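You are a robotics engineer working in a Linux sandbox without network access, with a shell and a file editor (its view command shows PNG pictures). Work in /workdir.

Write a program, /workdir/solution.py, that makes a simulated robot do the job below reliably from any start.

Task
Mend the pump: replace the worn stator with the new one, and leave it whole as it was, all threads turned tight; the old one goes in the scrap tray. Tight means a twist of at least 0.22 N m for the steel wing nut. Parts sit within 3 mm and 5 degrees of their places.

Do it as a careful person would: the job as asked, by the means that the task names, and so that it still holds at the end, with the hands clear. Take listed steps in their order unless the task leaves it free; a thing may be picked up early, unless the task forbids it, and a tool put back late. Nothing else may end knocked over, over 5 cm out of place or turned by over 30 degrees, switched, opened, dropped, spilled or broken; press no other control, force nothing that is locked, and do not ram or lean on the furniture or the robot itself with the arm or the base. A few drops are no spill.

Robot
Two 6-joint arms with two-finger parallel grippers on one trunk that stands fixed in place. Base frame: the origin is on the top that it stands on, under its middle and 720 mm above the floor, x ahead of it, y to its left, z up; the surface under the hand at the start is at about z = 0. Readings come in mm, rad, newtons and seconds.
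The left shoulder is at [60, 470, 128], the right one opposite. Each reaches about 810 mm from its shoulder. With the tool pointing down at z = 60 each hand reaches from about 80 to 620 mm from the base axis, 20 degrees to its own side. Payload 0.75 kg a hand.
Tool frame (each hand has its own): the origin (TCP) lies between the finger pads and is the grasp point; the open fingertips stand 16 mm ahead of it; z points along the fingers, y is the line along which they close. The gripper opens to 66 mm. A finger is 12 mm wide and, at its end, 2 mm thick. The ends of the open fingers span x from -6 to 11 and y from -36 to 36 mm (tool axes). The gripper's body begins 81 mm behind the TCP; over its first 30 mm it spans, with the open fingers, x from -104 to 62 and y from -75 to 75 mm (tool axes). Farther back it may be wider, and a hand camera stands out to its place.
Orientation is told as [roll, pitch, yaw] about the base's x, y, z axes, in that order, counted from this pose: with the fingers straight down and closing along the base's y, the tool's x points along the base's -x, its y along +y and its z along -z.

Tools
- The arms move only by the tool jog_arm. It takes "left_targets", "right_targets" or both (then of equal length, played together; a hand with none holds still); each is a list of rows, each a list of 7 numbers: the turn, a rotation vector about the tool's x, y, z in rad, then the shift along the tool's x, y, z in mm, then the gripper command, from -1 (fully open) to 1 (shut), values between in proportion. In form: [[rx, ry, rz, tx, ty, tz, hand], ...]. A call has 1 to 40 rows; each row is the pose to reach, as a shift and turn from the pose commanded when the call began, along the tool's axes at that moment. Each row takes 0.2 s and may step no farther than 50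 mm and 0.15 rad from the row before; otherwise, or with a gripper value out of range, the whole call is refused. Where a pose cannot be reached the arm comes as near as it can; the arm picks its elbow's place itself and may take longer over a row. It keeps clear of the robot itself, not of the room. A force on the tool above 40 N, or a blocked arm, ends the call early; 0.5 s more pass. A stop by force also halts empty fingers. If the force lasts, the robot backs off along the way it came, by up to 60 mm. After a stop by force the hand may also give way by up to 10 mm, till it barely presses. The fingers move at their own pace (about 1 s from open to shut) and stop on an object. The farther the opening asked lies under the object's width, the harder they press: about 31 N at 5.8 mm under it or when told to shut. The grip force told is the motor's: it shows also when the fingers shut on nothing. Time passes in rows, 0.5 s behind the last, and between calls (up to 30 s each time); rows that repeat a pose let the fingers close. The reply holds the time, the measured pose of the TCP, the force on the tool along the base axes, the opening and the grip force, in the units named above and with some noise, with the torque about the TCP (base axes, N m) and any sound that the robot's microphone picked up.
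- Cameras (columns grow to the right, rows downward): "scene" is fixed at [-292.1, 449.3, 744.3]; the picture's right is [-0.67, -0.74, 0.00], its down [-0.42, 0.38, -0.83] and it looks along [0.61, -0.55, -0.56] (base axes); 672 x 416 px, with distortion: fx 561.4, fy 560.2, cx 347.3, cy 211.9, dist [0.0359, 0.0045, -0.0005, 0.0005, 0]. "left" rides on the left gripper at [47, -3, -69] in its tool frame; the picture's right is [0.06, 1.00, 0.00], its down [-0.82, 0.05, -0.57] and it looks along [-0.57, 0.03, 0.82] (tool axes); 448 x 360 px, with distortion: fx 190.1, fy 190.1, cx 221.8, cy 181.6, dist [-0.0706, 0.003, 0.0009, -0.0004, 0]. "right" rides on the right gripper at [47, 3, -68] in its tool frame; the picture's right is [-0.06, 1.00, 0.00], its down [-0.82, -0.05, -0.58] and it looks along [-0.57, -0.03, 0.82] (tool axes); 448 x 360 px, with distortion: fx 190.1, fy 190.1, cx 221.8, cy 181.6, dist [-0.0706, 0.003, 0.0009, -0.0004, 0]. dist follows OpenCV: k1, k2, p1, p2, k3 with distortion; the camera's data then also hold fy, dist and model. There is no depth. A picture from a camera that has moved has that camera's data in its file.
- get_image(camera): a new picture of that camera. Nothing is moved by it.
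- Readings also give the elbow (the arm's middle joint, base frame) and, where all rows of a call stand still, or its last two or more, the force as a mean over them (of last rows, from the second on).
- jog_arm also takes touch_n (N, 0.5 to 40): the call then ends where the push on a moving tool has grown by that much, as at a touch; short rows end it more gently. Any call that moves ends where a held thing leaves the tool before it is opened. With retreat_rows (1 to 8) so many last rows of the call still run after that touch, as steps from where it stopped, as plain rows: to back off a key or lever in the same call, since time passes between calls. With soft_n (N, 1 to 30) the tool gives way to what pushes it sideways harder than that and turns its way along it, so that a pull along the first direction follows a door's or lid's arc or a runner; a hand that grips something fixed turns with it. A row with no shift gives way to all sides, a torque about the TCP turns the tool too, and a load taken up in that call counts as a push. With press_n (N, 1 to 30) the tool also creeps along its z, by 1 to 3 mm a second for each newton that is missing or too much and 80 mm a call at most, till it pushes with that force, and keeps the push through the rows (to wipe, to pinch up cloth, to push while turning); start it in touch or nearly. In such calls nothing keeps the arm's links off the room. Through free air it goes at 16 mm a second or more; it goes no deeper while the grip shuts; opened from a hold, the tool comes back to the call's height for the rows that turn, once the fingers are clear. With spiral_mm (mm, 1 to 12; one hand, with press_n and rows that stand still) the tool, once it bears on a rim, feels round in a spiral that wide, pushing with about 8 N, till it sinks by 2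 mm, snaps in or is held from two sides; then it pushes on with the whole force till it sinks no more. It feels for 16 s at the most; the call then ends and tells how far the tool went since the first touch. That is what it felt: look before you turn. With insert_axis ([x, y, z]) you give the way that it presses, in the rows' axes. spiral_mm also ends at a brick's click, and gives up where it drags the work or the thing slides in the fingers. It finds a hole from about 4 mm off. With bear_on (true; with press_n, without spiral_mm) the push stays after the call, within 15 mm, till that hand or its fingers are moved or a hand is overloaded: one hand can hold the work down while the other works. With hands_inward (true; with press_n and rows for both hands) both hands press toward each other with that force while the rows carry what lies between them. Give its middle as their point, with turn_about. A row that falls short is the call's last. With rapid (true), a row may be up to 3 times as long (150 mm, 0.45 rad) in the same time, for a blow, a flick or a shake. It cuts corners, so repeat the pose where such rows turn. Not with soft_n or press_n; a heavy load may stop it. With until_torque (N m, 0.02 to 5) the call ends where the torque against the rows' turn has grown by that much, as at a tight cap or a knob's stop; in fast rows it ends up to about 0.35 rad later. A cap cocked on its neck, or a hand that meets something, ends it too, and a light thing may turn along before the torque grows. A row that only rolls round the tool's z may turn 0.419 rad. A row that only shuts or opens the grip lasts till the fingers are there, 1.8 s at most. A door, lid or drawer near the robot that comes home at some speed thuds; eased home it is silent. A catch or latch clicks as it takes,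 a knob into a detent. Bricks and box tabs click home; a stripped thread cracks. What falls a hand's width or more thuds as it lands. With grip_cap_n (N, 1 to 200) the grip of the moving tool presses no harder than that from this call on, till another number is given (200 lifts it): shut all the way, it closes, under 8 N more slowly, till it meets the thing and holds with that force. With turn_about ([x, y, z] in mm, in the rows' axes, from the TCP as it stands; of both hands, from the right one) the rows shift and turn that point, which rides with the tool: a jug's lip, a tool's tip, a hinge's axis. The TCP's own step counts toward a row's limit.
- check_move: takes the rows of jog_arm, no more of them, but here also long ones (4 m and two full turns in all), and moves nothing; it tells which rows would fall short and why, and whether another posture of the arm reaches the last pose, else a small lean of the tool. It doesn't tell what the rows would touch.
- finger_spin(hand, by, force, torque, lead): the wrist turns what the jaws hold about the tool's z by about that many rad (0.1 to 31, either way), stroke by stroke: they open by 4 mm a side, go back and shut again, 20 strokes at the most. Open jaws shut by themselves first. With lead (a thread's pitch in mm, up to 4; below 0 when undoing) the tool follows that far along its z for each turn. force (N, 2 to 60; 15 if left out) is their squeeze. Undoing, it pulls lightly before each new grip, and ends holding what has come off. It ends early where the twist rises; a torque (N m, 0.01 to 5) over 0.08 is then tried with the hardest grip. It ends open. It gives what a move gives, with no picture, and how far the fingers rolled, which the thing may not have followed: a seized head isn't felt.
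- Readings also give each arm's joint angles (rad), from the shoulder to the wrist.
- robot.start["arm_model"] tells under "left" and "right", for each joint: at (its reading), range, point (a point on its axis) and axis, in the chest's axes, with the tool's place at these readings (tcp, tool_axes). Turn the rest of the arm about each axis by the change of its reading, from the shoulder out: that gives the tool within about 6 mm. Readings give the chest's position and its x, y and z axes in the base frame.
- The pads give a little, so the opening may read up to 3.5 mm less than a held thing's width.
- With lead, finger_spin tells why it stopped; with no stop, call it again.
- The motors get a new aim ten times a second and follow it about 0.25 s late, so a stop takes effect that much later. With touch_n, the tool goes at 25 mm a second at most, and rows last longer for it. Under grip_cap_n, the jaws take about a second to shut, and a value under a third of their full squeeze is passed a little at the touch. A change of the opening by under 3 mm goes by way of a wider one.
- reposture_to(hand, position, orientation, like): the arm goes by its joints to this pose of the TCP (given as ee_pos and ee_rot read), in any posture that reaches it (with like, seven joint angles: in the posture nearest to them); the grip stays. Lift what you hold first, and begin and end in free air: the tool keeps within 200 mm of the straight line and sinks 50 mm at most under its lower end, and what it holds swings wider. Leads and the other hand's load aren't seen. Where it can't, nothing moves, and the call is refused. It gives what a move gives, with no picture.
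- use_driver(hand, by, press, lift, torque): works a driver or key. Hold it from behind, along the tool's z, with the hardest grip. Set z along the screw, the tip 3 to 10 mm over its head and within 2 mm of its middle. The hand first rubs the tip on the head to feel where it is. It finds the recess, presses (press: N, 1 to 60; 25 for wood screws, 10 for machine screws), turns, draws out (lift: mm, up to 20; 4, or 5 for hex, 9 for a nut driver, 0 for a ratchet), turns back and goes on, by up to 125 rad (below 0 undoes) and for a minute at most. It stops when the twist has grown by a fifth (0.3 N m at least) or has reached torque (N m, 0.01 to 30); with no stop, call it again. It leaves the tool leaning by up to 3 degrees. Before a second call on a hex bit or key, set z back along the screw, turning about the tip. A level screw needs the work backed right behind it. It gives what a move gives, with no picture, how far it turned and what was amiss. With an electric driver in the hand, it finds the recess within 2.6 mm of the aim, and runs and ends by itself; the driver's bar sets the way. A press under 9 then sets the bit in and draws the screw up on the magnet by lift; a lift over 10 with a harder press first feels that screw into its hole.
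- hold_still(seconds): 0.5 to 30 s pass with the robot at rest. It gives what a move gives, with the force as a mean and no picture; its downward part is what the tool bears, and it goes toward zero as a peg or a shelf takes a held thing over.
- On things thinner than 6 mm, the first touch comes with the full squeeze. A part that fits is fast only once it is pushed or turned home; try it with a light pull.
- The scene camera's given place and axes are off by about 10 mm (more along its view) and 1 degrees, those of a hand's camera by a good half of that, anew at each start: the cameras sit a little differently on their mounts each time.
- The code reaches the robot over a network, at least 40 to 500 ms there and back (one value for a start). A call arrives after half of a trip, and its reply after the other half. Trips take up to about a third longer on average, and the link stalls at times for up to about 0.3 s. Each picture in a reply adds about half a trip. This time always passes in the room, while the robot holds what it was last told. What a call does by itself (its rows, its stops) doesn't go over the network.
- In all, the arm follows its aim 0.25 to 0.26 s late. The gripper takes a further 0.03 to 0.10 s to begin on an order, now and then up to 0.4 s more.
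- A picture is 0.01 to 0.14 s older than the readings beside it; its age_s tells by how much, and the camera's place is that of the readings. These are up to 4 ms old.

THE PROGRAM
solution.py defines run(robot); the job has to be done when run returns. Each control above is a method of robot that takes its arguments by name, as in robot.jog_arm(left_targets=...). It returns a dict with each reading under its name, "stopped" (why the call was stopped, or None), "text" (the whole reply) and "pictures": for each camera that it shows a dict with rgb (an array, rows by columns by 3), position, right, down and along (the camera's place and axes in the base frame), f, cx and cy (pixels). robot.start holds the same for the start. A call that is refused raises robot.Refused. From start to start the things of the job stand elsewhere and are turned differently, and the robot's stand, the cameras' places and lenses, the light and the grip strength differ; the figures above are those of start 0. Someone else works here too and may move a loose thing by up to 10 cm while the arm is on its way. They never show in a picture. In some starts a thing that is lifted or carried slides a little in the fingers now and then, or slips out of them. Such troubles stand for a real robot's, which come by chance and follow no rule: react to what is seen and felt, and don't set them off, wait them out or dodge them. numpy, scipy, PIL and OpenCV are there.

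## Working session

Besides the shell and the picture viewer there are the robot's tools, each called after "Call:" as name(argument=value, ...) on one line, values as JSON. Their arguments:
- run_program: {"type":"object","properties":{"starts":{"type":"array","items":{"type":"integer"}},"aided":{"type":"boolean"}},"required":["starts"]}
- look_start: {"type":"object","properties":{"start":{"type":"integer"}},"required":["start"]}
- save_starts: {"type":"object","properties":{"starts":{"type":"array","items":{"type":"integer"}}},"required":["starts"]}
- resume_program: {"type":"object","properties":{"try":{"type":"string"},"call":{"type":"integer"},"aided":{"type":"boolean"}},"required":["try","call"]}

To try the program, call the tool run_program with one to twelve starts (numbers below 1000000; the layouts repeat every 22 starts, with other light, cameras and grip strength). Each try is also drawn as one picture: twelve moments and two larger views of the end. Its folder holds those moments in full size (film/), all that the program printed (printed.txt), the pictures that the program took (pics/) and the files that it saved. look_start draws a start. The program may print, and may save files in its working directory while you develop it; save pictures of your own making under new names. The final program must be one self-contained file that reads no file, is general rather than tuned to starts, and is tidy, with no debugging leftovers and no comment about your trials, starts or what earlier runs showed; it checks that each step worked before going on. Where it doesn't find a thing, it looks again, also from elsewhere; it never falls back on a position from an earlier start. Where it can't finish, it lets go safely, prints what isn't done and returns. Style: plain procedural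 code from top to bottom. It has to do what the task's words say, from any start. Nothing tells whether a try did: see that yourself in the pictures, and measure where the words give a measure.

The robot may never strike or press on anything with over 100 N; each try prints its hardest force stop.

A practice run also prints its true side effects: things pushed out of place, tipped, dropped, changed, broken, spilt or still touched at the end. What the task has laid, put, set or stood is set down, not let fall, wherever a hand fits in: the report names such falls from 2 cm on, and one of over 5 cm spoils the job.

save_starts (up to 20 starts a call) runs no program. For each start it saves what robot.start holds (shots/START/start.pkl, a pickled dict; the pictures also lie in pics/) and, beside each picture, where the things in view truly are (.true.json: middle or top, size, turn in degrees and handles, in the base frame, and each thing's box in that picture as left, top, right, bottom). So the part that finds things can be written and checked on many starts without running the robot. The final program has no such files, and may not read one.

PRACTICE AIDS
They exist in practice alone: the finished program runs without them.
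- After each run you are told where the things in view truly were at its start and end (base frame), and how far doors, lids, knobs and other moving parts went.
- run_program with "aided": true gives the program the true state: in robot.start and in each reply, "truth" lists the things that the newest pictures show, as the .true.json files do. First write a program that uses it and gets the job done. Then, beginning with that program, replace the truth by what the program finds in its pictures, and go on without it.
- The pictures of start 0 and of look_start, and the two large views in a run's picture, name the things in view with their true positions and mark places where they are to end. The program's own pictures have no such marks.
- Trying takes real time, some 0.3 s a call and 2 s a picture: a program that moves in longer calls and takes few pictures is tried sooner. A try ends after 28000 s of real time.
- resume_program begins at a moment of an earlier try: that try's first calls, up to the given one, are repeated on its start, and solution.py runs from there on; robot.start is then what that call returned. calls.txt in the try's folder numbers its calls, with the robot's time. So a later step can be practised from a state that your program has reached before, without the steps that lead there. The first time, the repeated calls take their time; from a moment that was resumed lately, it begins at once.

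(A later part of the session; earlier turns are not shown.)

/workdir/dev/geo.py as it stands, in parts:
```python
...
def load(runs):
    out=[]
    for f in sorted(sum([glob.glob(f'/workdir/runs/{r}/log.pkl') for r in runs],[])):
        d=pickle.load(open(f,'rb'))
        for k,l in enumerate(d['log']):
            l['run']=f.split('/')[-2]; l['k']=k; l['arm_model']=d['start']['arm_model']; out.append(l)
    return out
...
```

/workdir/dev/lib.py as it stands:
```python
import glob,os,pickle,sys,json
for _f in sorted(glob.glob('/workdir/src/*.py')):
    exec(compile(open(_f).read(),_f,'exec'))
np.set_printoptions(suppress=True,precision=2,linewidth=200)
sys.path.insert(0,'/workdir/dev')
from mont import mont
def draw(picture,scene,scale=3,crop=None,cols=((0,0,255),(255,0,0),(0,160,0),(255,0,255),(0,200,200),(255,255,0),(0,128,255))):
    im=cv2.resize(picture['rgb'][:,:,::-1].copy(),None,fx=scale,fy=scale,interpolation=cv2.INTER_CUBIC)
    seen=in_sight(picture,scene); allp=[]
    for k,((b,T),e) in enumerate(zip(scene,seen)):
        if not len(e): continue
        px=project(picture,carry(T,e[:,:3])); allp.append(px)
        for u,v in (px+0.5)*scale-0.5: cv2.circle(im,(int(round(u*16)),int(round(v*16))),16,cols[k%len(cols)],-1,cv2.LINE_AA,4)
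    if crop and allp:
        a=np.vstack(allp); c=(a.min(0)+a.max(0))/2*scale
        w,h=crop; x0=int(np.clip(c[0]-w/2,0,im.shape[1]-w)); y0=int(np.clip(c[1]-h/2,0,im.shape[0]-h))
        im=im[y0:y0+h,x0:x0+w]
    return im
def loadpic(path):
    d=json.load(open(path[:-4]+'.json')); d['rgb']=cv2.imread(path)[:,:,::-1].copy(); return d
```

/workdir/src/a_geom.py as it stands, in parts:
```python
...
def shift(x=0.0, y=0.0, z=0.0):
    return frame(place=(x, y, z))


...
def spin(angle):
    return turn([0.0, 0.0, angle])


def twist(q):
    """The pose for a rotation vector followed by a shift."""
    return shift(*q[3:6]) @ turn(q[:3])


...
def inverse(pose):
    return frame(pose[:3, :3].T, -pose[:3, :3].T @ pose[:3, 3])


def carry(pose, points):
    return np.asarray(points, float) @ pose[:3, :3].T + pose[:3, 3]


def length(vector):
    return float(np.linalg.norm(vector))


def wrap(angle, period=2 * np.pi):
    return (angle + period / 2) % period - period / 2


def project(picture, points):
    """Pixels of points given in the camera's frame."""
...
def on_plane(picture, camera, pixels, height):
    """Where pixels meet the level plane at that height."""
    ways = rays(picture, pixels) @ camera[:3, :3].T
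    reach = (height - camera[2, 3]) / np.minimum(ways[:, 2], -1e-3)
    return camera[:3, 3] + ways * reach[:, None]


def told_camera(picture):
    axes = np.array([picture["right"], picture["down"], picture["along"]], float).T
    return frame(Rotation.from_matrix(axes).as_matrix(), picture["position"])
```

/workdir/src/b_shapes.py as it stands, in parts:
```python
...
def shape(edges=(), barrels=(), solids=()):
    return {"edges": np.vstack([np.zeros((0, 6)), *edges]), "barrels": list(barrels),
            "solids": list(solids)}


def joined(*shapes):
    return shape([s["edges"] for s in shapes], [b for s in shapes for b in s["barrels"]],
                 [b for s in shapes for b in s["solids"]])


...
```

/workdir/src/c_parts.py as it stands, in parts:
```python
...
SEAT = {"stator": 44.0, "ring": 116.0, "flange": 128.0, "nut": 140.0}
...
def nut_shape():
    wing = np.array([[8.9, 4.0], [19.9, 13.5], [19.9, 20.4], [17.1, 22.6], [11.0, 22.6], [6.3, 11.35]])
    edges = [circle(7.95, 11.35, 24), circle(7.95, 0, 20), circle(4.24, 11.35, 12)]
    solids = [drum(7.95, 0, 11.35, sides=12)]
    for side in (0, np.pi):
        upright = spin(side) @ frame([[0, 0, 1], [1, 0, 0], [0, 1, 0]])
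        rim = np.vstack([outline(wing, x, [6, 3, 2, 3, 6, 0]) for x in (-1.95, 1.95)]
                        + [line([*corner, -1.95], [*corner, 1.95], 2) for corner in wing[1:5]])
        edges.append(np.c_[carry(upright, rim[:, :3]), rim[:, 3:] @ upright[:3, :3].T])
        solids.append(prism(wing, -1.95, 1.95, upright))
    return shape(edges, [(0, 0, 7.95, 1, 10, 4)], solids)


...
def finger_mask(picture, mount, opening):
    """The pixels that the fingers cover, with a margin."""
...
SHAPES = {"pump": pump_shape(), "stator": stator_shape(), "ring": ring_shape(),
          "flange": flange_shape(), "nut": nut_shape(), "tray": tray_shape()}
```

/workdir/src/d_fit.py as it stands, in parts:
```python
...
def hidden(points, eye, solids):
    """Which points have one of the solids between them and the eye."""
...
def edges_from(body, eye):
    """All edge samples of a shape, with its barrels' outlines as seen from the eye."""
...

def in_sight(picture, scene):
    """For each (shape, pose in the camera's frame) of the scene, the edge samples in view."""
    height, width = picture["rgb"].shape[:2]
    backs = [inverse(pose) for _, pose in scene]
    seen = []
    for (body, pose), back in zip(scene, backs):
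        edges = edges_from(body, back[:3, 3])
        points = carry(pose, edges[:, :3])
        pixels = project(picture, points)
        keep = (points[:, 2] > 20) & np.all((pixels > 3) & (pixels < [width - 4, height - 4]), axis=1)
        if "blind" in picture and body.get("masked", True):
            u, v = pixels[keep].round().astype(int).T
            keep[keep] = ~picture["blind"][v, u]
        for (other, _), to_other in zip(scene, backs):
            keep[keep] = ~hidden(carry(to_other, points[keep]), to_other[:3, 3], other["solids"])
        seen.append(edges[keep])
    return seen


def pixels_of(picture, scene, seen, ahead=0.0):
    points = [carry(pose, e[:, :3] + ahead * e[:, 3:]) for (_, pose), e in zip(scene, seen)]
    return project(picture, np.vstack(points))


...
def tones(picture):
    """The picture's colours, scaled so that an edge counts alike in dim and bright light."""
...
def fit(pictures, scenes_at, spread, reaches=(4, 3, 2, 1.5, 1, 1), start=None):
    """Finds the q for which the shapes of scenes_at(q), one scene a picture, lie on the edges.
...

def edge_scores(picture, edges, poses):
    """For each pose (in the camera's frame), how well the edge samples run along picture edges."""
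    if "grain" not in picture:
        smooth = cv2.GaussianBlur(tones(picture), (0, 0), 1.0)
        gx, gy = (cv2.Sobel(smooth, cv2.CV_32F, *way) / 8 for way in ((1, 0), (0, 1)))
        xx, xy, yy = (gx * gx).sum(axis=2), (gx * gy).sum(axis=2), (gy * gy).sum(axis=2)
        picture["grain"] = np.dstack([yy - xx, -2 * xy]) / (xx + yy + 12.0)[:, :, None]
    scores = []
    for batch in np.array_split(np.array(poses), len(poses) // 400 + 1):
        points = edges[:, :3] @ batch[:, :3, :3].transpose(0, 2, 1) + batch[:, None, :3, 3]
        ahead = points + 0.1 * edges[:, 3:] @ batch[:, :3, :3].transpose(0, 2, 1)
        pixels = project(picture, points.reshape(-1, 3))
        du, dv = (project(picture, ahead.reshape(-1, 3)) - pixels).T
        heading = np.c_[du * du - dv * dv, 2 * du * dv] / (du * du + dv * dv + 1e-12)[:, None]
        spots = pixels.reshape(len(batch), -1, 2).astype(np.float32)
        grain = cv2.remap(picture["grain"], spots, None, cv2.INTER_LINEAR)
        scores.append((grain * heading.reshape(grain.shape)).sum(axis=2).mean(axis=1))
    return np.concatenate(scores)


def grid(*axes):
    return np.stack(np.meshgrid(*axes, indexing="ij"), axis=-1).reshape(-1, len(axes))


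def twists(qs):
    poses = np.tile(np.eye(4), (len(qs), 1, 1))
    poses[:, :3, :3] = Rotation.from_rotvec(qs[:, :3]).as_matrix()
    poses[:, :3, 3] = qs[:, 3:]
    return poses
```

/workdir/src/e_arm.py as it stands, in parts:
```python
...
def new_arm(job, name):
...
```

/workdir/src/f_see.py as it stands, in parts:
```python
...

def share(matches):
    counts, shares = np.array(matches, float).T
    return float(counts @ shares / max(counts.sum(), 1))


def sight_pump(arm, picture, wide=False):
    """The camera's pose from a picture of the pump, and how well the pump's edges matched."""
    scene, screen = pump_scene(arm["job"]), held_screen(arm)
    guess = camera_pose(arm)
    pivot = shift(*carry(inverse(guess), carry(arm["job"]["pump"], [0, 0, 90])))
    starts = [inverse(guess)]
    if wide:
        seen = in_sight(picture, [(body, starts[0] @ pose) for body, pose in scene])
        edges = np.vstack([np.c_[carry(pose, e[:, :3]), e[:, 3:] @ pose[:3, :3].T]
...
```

View /tmp/m1.png

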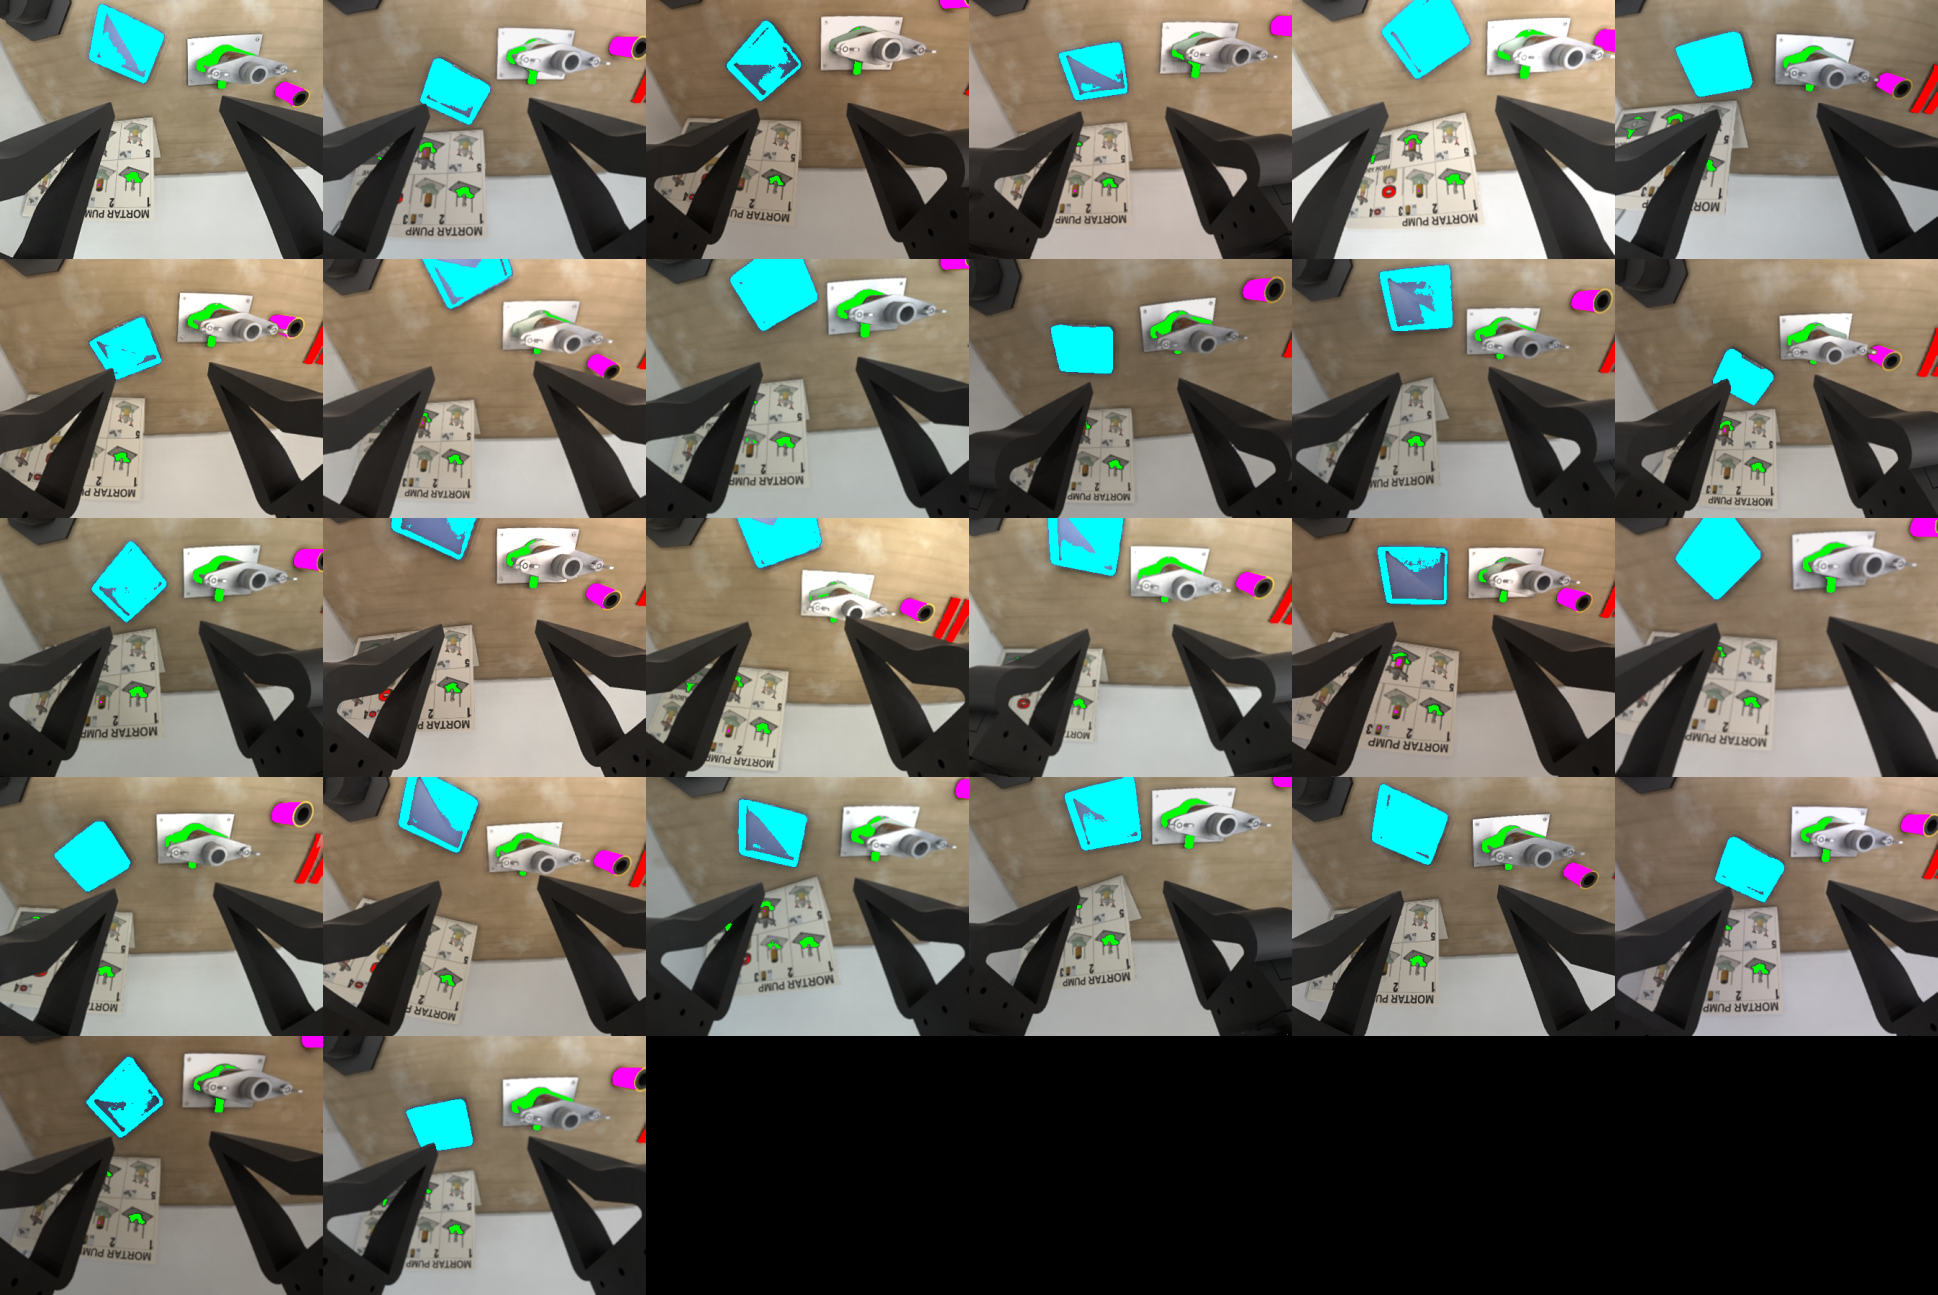

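```bash
cd /workdir; python3 - <<'E'
s=open('src/d_fit.py').read()
a=s.index('def edge_scores'); b=s.index('def grid')
s=s[:a]+'''def grain(picture, blur):
    """For each pixel, the way that its edge runs (as a doubled angle), scaled by how clear it is."""
    if ("grain", blur) not in picture:
        smooth = cv2.GaussianBlur(tones(picture), (0, 0), blur)
        gx, gy = (cv2.Sobel(smooth, cv2.CV_32F, *way) * blur / 8 for way in ((1, 0), (0, 1)))
        xx, xy, yy = (gx * gx).sum(axis=2), (gx * gy).sum(axis=2), (gy * gy).sum(axis=2)
        picture["grain", blur] = np.dstack([yy - xx, -2 * xy]) / (xx + yy + 12.0 * blur)[:, :, None]
        if "blind" in picture:
            picture["grain", blur][picture["blind"]] = 0
    return picture["grain", blur]


def edge_scores(picture, edges, poses, blur=1.0):
    """For each pose (in the camera's frame), how well the edge samples run along picture edges."""
    scores = []
    for batch in np.array_split(np.array(poses), len(poses) // 400 + 1):
        points = edges[:, :3] @ batch[:, :3, :3].transpose(0, 2, 1) + batch[:, None, :3, 3]
        ahead = points + 0.1 * edges[:, 3:] @ batch[:, :3, :3].transpose(0, 2, 1)
        pixels = project(picture, points.reshape(-1, 3))
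        du, dv = (project(picture, ahead.reshape(-1, 3)) - pixels).T
        heading = np.c_[du * du - dv * dv, 2 * du * dv] / (du * du + dv * dv + 1e-12)[:, None]
        spots = pixels.reshape(len(batch), -1, 2).astype(np.float32)
        found = cv2.remap(grain(picture, blur), spots, None, cv2.INTER_LINEAR)
        scores.append((found * heading.reshape(found.shape)).sum(axis=2).mean(axis=1))
    return np.concatenate(scores)


'''+s[b:]
a=s.index('def in_sight'); b=s.index('def pixels_of')
s=s[:a]+'''def facing(scene):
    """For each (shape, pose in the camera's frame) of the scene, the edge samples not hidden."""
    backs = [inverse(pose) for _, pose in scene]
    seen = []
    for (body, pose), back in zip(scene, backs):
        edges = edges_from(body, back[:3, 3])
        for (other, _), to_other in zip(scene, backs):
            points = carry(to_other @ pose, edges[:, :3])
            edges = edges[~hidden(points, to_other[:3, 3], other["solids"])]
        seen.append(edges)
    return seen


def shown(picture, points):
    """Which points, given in the camera's frame, are in the picture and clear of the fingers."""
    height, width = picture["rgb"].shape[:2]
    pixels = project(picture, points)
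    keep = (points[:, 2] > 20) & np.all((pixels > 3) & (pixels < [width - 4, height - 4]), axis=1)
    if "blind" in picture:
        u, v = pixels[keep].round().astype(int).T
        keep[keep] = ~picture["blind"][v, u]
    return keep


def in_sight(picture, scene):
    return [edges[shown(picture, carry(pose, edges[:, :3]))]
            for edges, (_, pose) in zip(facing(scene), scene)]


'''+s[b:]
open('src/d_fit.py','w').write(s)
E
cat > src/f1_find.py <<'E'
# ---------------------------------------------------------------- finding things in a picture

def share(matches):
    counts, shares = np.array(matches, float).T
    return float(counts @ shares / max(counts.sum(), 1))


def viewed(picture, scene):
    """A scene of the base frame in the frame of the picture's camera."""
    return [(body, inverse(picture["camera"]) @ pose) for body, pose in scene]


def sampled(picture, image, points):
    """Which of these points of the base frame the picture shows, and the image's values there."""
    points = carry(inverse(picture["camera"]), points)
    keep = shown(picture, points)
    u, v = project(picture, points[keep]).round().astype(int).T
    return keep, image[v, u]


def tints(picture):
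    """How much more green than red, and green than blue, each pixel is than the bench."""
    if "tints" not in picture:
        levels = np.log(cv2.GaussianBlur(picture["rgb"], (0, 0), 0.7) + 12.0)
        ratios = levels[:, :, 1:2] - levels[:, :, ::2]
        bench = sampled(picture, ratios, grid(np.arange(0, 500, 12), np.arange(-450, 450, 12), [0]))[1]
        picture["tints"] = ratios - np.median(bench if len(bench) > 50 else ratios.reshape(-1, 2), axis=0)
    return picture["tints"]


def coloured(picture, colour):
    over_red, over_blue = tints(picture).transpose(2, 0, 1)
    if colour == "green":
        return (over_red > 0.25) & (over_blue > -0.27)
    if colour == "blue":
        return (over_red > 0.25) & (over_blue < -0.45)
    if colour == "yellow":
        return (over_red > -0.22) & (over_blue > 0.35)
    return (over_red < -0.35) & (over_blue < 0.1)


def patches(picture, colour, height, least):
    """Where patches of a colour, of at least so many square mm, meet that height; largest first."""
    mask = cv2.morphologyEx(coloured(picture, colour).astype(np.uint8), cv2.MORPH_CLOSE, np.ones((3, 3)))
    count, labels = cv2.connectedComponents(mask)
    found = []
    for label in np.flatnonzero(np.bincount(labels.ravel())[1:] > 15) + 1:
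        pixels = np.argwhere(labels == label)[:, ::-1]
        points = on_plane(picture, picture["camera"], pixels, height)[:, :2]
        middle, size, _ = cv2.minAreaRect(points.astype(np.float32))
        if size[0] * size[1] > least and 0 < middle[0] < 560 and abs(middle[1]) < 560:
            found.append((size[0] * size[1], np.array(middle)))
    return [middle for _, middle in sorted(found, key=lambda entry: -entry[0])]


def likely_poses(picture, scene, period, around, radius, count=3, blur=1.0):
    """The poses, shifted along the bench and turned about the upright, at which a group of shapes
    matches best. period is the turn after which it looks the same, or 0 if it is round."""
    to_camera = inverse(picture["camera"])
    size = max(np.abs(carry(pose, body["edges"][:, :3])[:, :2]).max() for body, pose in scene)
    tiles = int(np.ceil(radius / 45))
    half, found = radius / tiles, []
    for x, y in grid(*[np.arange(1 - tiles, tiles, 2) * half] * 2):
        tile = shift(x, y) @ around
        step = 1.5 * blur * length((to_camera @ tile)[:3, 3]) / picture["f"]
        steps = np.linspace(-half, half, 2 * int(half / step) + 3)
        offsets = twists(grid([0], [0], [0], steps, steps, [0]))
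        for yaw in np.linspace(0, period, int(period * size / step / 2) + 1, endpoint=False):
            pose = tile @ spin(yaw)
            seen = facing([(body, to_camera @ pose @ place) for body, place in scene])
            edges = np.vstack([placed(e, place) for e, (_, place) in zip(seen, scene)])
            scores = edge_scores(picture, edges[::len(edges) // 70 + 1], to_camera @ offsets @ pose, blur)
            found.append((scores.max(), offsets[scores.argmax()] @ pose))
    return [pose for _, pose in sorted(found, key=lambda entry: -entry[0])[:count]]


def level(pose):
    return shift(*pose[:3, 3]) @ spin(yaw_of(pose))


def find_pump(picture, scene):
    """The pump's pose from a picture whose camera is only roughly known, or None."""
    best = (0.62, None)
    for spot in patches(picture, "green", 35.0, 200.0)[:5]:
        for pose in likely_poses(picture, scene[:1], np.pi, shift(*spot), 70.0, blur=1.6):
            start = inverse(picture["camera"]) @ pose
            q, matches = fit([picture], lambda q: [[(body, start @ twist(q) @ place) for body, place in scene]],
                             [0.06] * 3 + [15.0] * 3, reaches=(5, 5, 4, 4, 3, 2, 1.5, 1, 1))
            if matches[0][0] > 80 and share(matches) > best[0]:
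                best = (share(matches), start @ twist(q))
        if best[1] is not None:
            camera = inverse(best[1])
            yaw = yaw_of(picture["camera"] @ inverse(camera))
            place = picture["camera"][:3, 3] - carry(spin(yaw), camera[:3, 3])
            picture['dbg']=(best[0],place[2])
            return shift(*place[:2]) @ spin(wrap(yaw, np.pi))
    return None
E
git mv 2>/dev/null; mv src/f_see.py src/f2_see.py
python3 - <<'E'
s=open('/workdir/src/a_geom.py').read()
s=s.replace('''def length(vector):''','''def yaw_of(pose):
    return float(np.arctan2(pose[1, 0] - pose[0, 1], pose[0, 0] + pose[1, 1]))


def length(vector):''')
open('/workdir/src/a_geom.py','w').write(s)
s=open('/workdir/src/b_shapes.py').read()
s=s.replace('''def joined(*shapes):
    return shape([s["edges"] for s in shapes], [b for s in shapes for b in s["barrels"]],
                 [b for s in shapes for b in s["solids"]])
''','''def placed(edges, pose):
    return np.c_[carry(pose, edges[:, :3]), edges[:, 3:] @ pose[:3, :3].T]
''')
open('/workdir/src/b_shapes.py','w').write(s)
s=open('/workdir/src/c_parts.py').read()
s=s.replace("edges.append(np.c_[carry(upright, rim[:, :3]), rim[:, 3:] @ upright[:3, :3].T])","edges.append(placed(rim, upright))")
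open('/workdir/src/c_parts.py','w').write(s)
s=open('/workdir/src/f2_see.py').read()
a=s.index('def share'); b=s.index('def sight_pump')
s=s[:a]+s[b:]
open('/workdir/src/f2_see.py','w').write(s)
E
cat > /tmp/t1.py <<'E'
import os; os.environ['OPENBLAS_NUM_THREADS']='1'
exec(open('/workdir/dev/lib.py').read())
import time
scene=[(SHAPES['pump'],np.eye(4))]+[(SHAPES[k],shift(0,y,SEAT[k])) for k,y in (('stator',0),('ring',0),('flange',0),('nut',62),('nut',-62))]
for s in range(26):
    d=pickle.load(open(f'shots/{s}/start.pkl','rb')); out=''
    tr=[e for e in json.load(open(f'shots/{s}/pics/000_right.true.json')) if 'flange' in e['name']][0]['centre']
    for c in sys.argv[1:]:
        p=dict(d['pictures'][c]); p['camera']=told_camera(p); t=time.time()
        if c!='scene':
            A=new_arm({'reply':d},c); calib=A['mount']; p['blind']=finger_mask(p,A['mount'],66)
        P=find_pump(p,scene)
        out+=f' | {c} {time.time()-t:4.1f}s '+('None' if P is None else f"{P[:2,3]-tr[:2]} {np.degrees(yaw_of(P)):.1f} {np.array(p['dbg'])}")
    print(s,out,flush=True)
E
python3 /tmp/t1.py right > /tmp/o1 & python3 /tmp/t1.py scene > /tmp/o2; wait; paste /tmp/o1 /tmp/o2
```

```text
Traceback (most recent call last):
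  File "/tmp/t1.py", line 7, in <module>
    tr=[e for e in json.load(open(f'shots/{s}/pics/000_right.true.json')) if 'flange' in e['name']][0]['centre']
                                                                                         ~^^^^^^^^
TypeError: string indices must be integers, not 'str'
Traceback (most recent call last):
  File "/tmp/t1.py", line 7, in <module>
    tr=[e for e in json.load(open(f'shots/{s}/pics/000_right.true.json')) if 'flange' in e['name']][0]['centre']
                                                                                         ~^^^^^^^^
TypeError: string indices must be integers, not 'str'
```

```bash
cd /workdir; head -c 300 shots/0/pics/000_right.true.json; sed -i "s/true.json')) if/true.json'))['things'] if/" /tmp/t1.py; python3 /tmp/t1.py right > /tmp/o1 & cd /workdir; sleep 0.2; python3 /tmp/t1.py scene > /tmp/o2; wait; paste /tmp/o1 /tmp/o2
```

```text
{"time_s": 0.0, "things": [{"name": "new stator", "centre": [370.0, 200.0, 36.0], "size": [52.0, 52.0, 72.0], "yaw": -101.0, "tilt": 0, "foot_top_z": [0.0, 72.0], "box": [380, 112, 431, 150]}, {"name": "pump seal ring", "centre": [277.0, 0.0, 122.0], "size": [52.0, 52.0, 12.0], "yaw": -90.0, "tilt":0  | right  2.3s [-20.02   9.98] 2.9 [0.81 5.97]	0  | scene  3.1s [-6.88 -2.76] 0.4 [ 0.74 -1.54]
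1  | right  2.4s [ 1.43 -0.59] -2.3 [0.77 0.12]	1  | scene  2.2s [-3.96 23.7 ] 1.1 [ 0.79 18.46]
2  | right  2.4s [ 5.18 -6.65] -1.0 [ 0.83 -3.95]	2  | scene  2.2s [-7.06 -4.64] 0.1 [0.79 7.48]
3  | right  2.3s [ 6.43 -2.73] -0.3 [  0.78 -11.52]	3  | scene  2.8s [2.24 3.36] 0.7 [ 0.81 -1.78]
4  | right  4.0s [-18.97  -6.73] 2.7 [ 0.73 10.43]	4  | scene  1.9s [ 15.09 -28.12] 0.3 [0.74 6.3 ]
5  | right  2.4s [ 5.26 -5.01] -4.6 [0.78 2.81]	5  | scene  2.0s [ -3.28 -18.11] -0.8 [  0.71 -10.8 ]
6  | right  2.3s [10.91 -1.02] -1.8 [ 0.64 -1.75]	6  | scene  2.4s [ 3.55 10.58] -0.1 [ 0.76 12.72]
7  | right  2.3s [-5.28  2.79] -0.2 [0.75 2.23]	7  | scene  2.5s [ 2.24 -3.76] -0.5 [ 0.78 19.92]
8  | right  2.2s [-8.68  0.8 ] 2.8 [ 0.76 -1.25]	8  | scene  2.4s [ 9.43 10.38] 0.7 [0.76 1.09]
9  | right  2.3s [4.67 0.83] 5.0 [ 0.77 -1.79]	9  | scene  2.5s [-5.22  6.1 ] 0.4 [0.8  0.86]
10  | right  2.3s [3.34 0.1 ] -0.7 [ 0.76 -7.53]	10  | scene  2.2s [-11.48  -3.5 ] -0.4 [ 0.72 -5.43]
11  | right  2.5s [2.6  4.27] 0.1 [  0.78 -10.56]	11  | scene  2.0s [-10.97   2.25] -0.0 [ 0.67 14.15]
12  | right  2.2s [-2.87 -1.82] 1.7 [ 0.77 -9.19]	12  | scene  2.6s [-0.89  1.65] -0.1 [ 0.74 -9.48]
13  | right  4.8s None	13  | scene  2.4s [-9.6  -2.71] -0.1 [ 0.71 -8.62]
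14  | right  2.7s [ 2.06 -4.58] -6.3 [ 0.75 -4.24]	14  | scene  2.1s [2.58 8.67] 0.1 [0.73 4.1 ]
15  | right  2.4s [12.78 -3.94] -2.8 [ 0.75 -7.52]	15  | scene  3.5s [  6.01 -12.18] 0.1 [ 0.79 -7.21]
16  | right  4.2s [-0.06 -2.03] -1.1 [ 0.8  -2.17]	16  | scene  2.8s [21.28  5.99] -0.0 [  0.85 -14.39]
17  | right  2.5s [-11.27  -0.37] 1.8 [ 0.73 10.  ]	17  | scene  2.3s [11.77 11.81] 0.5 [0.78 3.2 ]
18  | right  3.2s [ 7.58 -0.22] -1.6 [0.78 3.18]	18  | scene  2.6s [-11.84  -7.46] 0.5 [ 0.76 14.6 ]
19  | right  2.5s [-10.05   8.74] 1.1 [ 0.79 -2.48]	19  | scene  2.3s [15.56 -4.49] 0.1 [0.79 5.8 ]
20  | right  2.5s [ 0.93 -4.03] 0.1 [ 0.71 -4.02]	20  | scene  2.7s [ 7.75 -1.71] -0.0 [0.81 5.53]
21  | right  4.5s [  1.5  -10.47] 1.4 [ 0.79 -5.9 ]	21  | scene  2.8s [-6.33 -2.61] -0.2 [0.82 8.37]
22  | right  2.5s [-9.58  4.08] 2.8 [0.83 0.7 ]	22  | scene  2.8s [ 2.29 14.09] 0.6 [ 0.72 -2.26]
23  | right  2.3s [5.39 6.51] -2.0 [ 0.78 -1.86]	23  | scene  2.2s [5.51 7.86] -0.3 [ 0.76 11.26]
24  | right  2.3s [-2.9 -2.4] -1.3 [0.78 0.88]	24  | scene  2.7s [-2.5   1.98] 0.0 [  0.79 -13.07]
25  | right  2.3s [-2.48 -0.37] 0.6 [ 0.72 -4.29]	25  | scene  2.3s [28.04 19.85] 1.1 [ 0.73 -8.69]
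```

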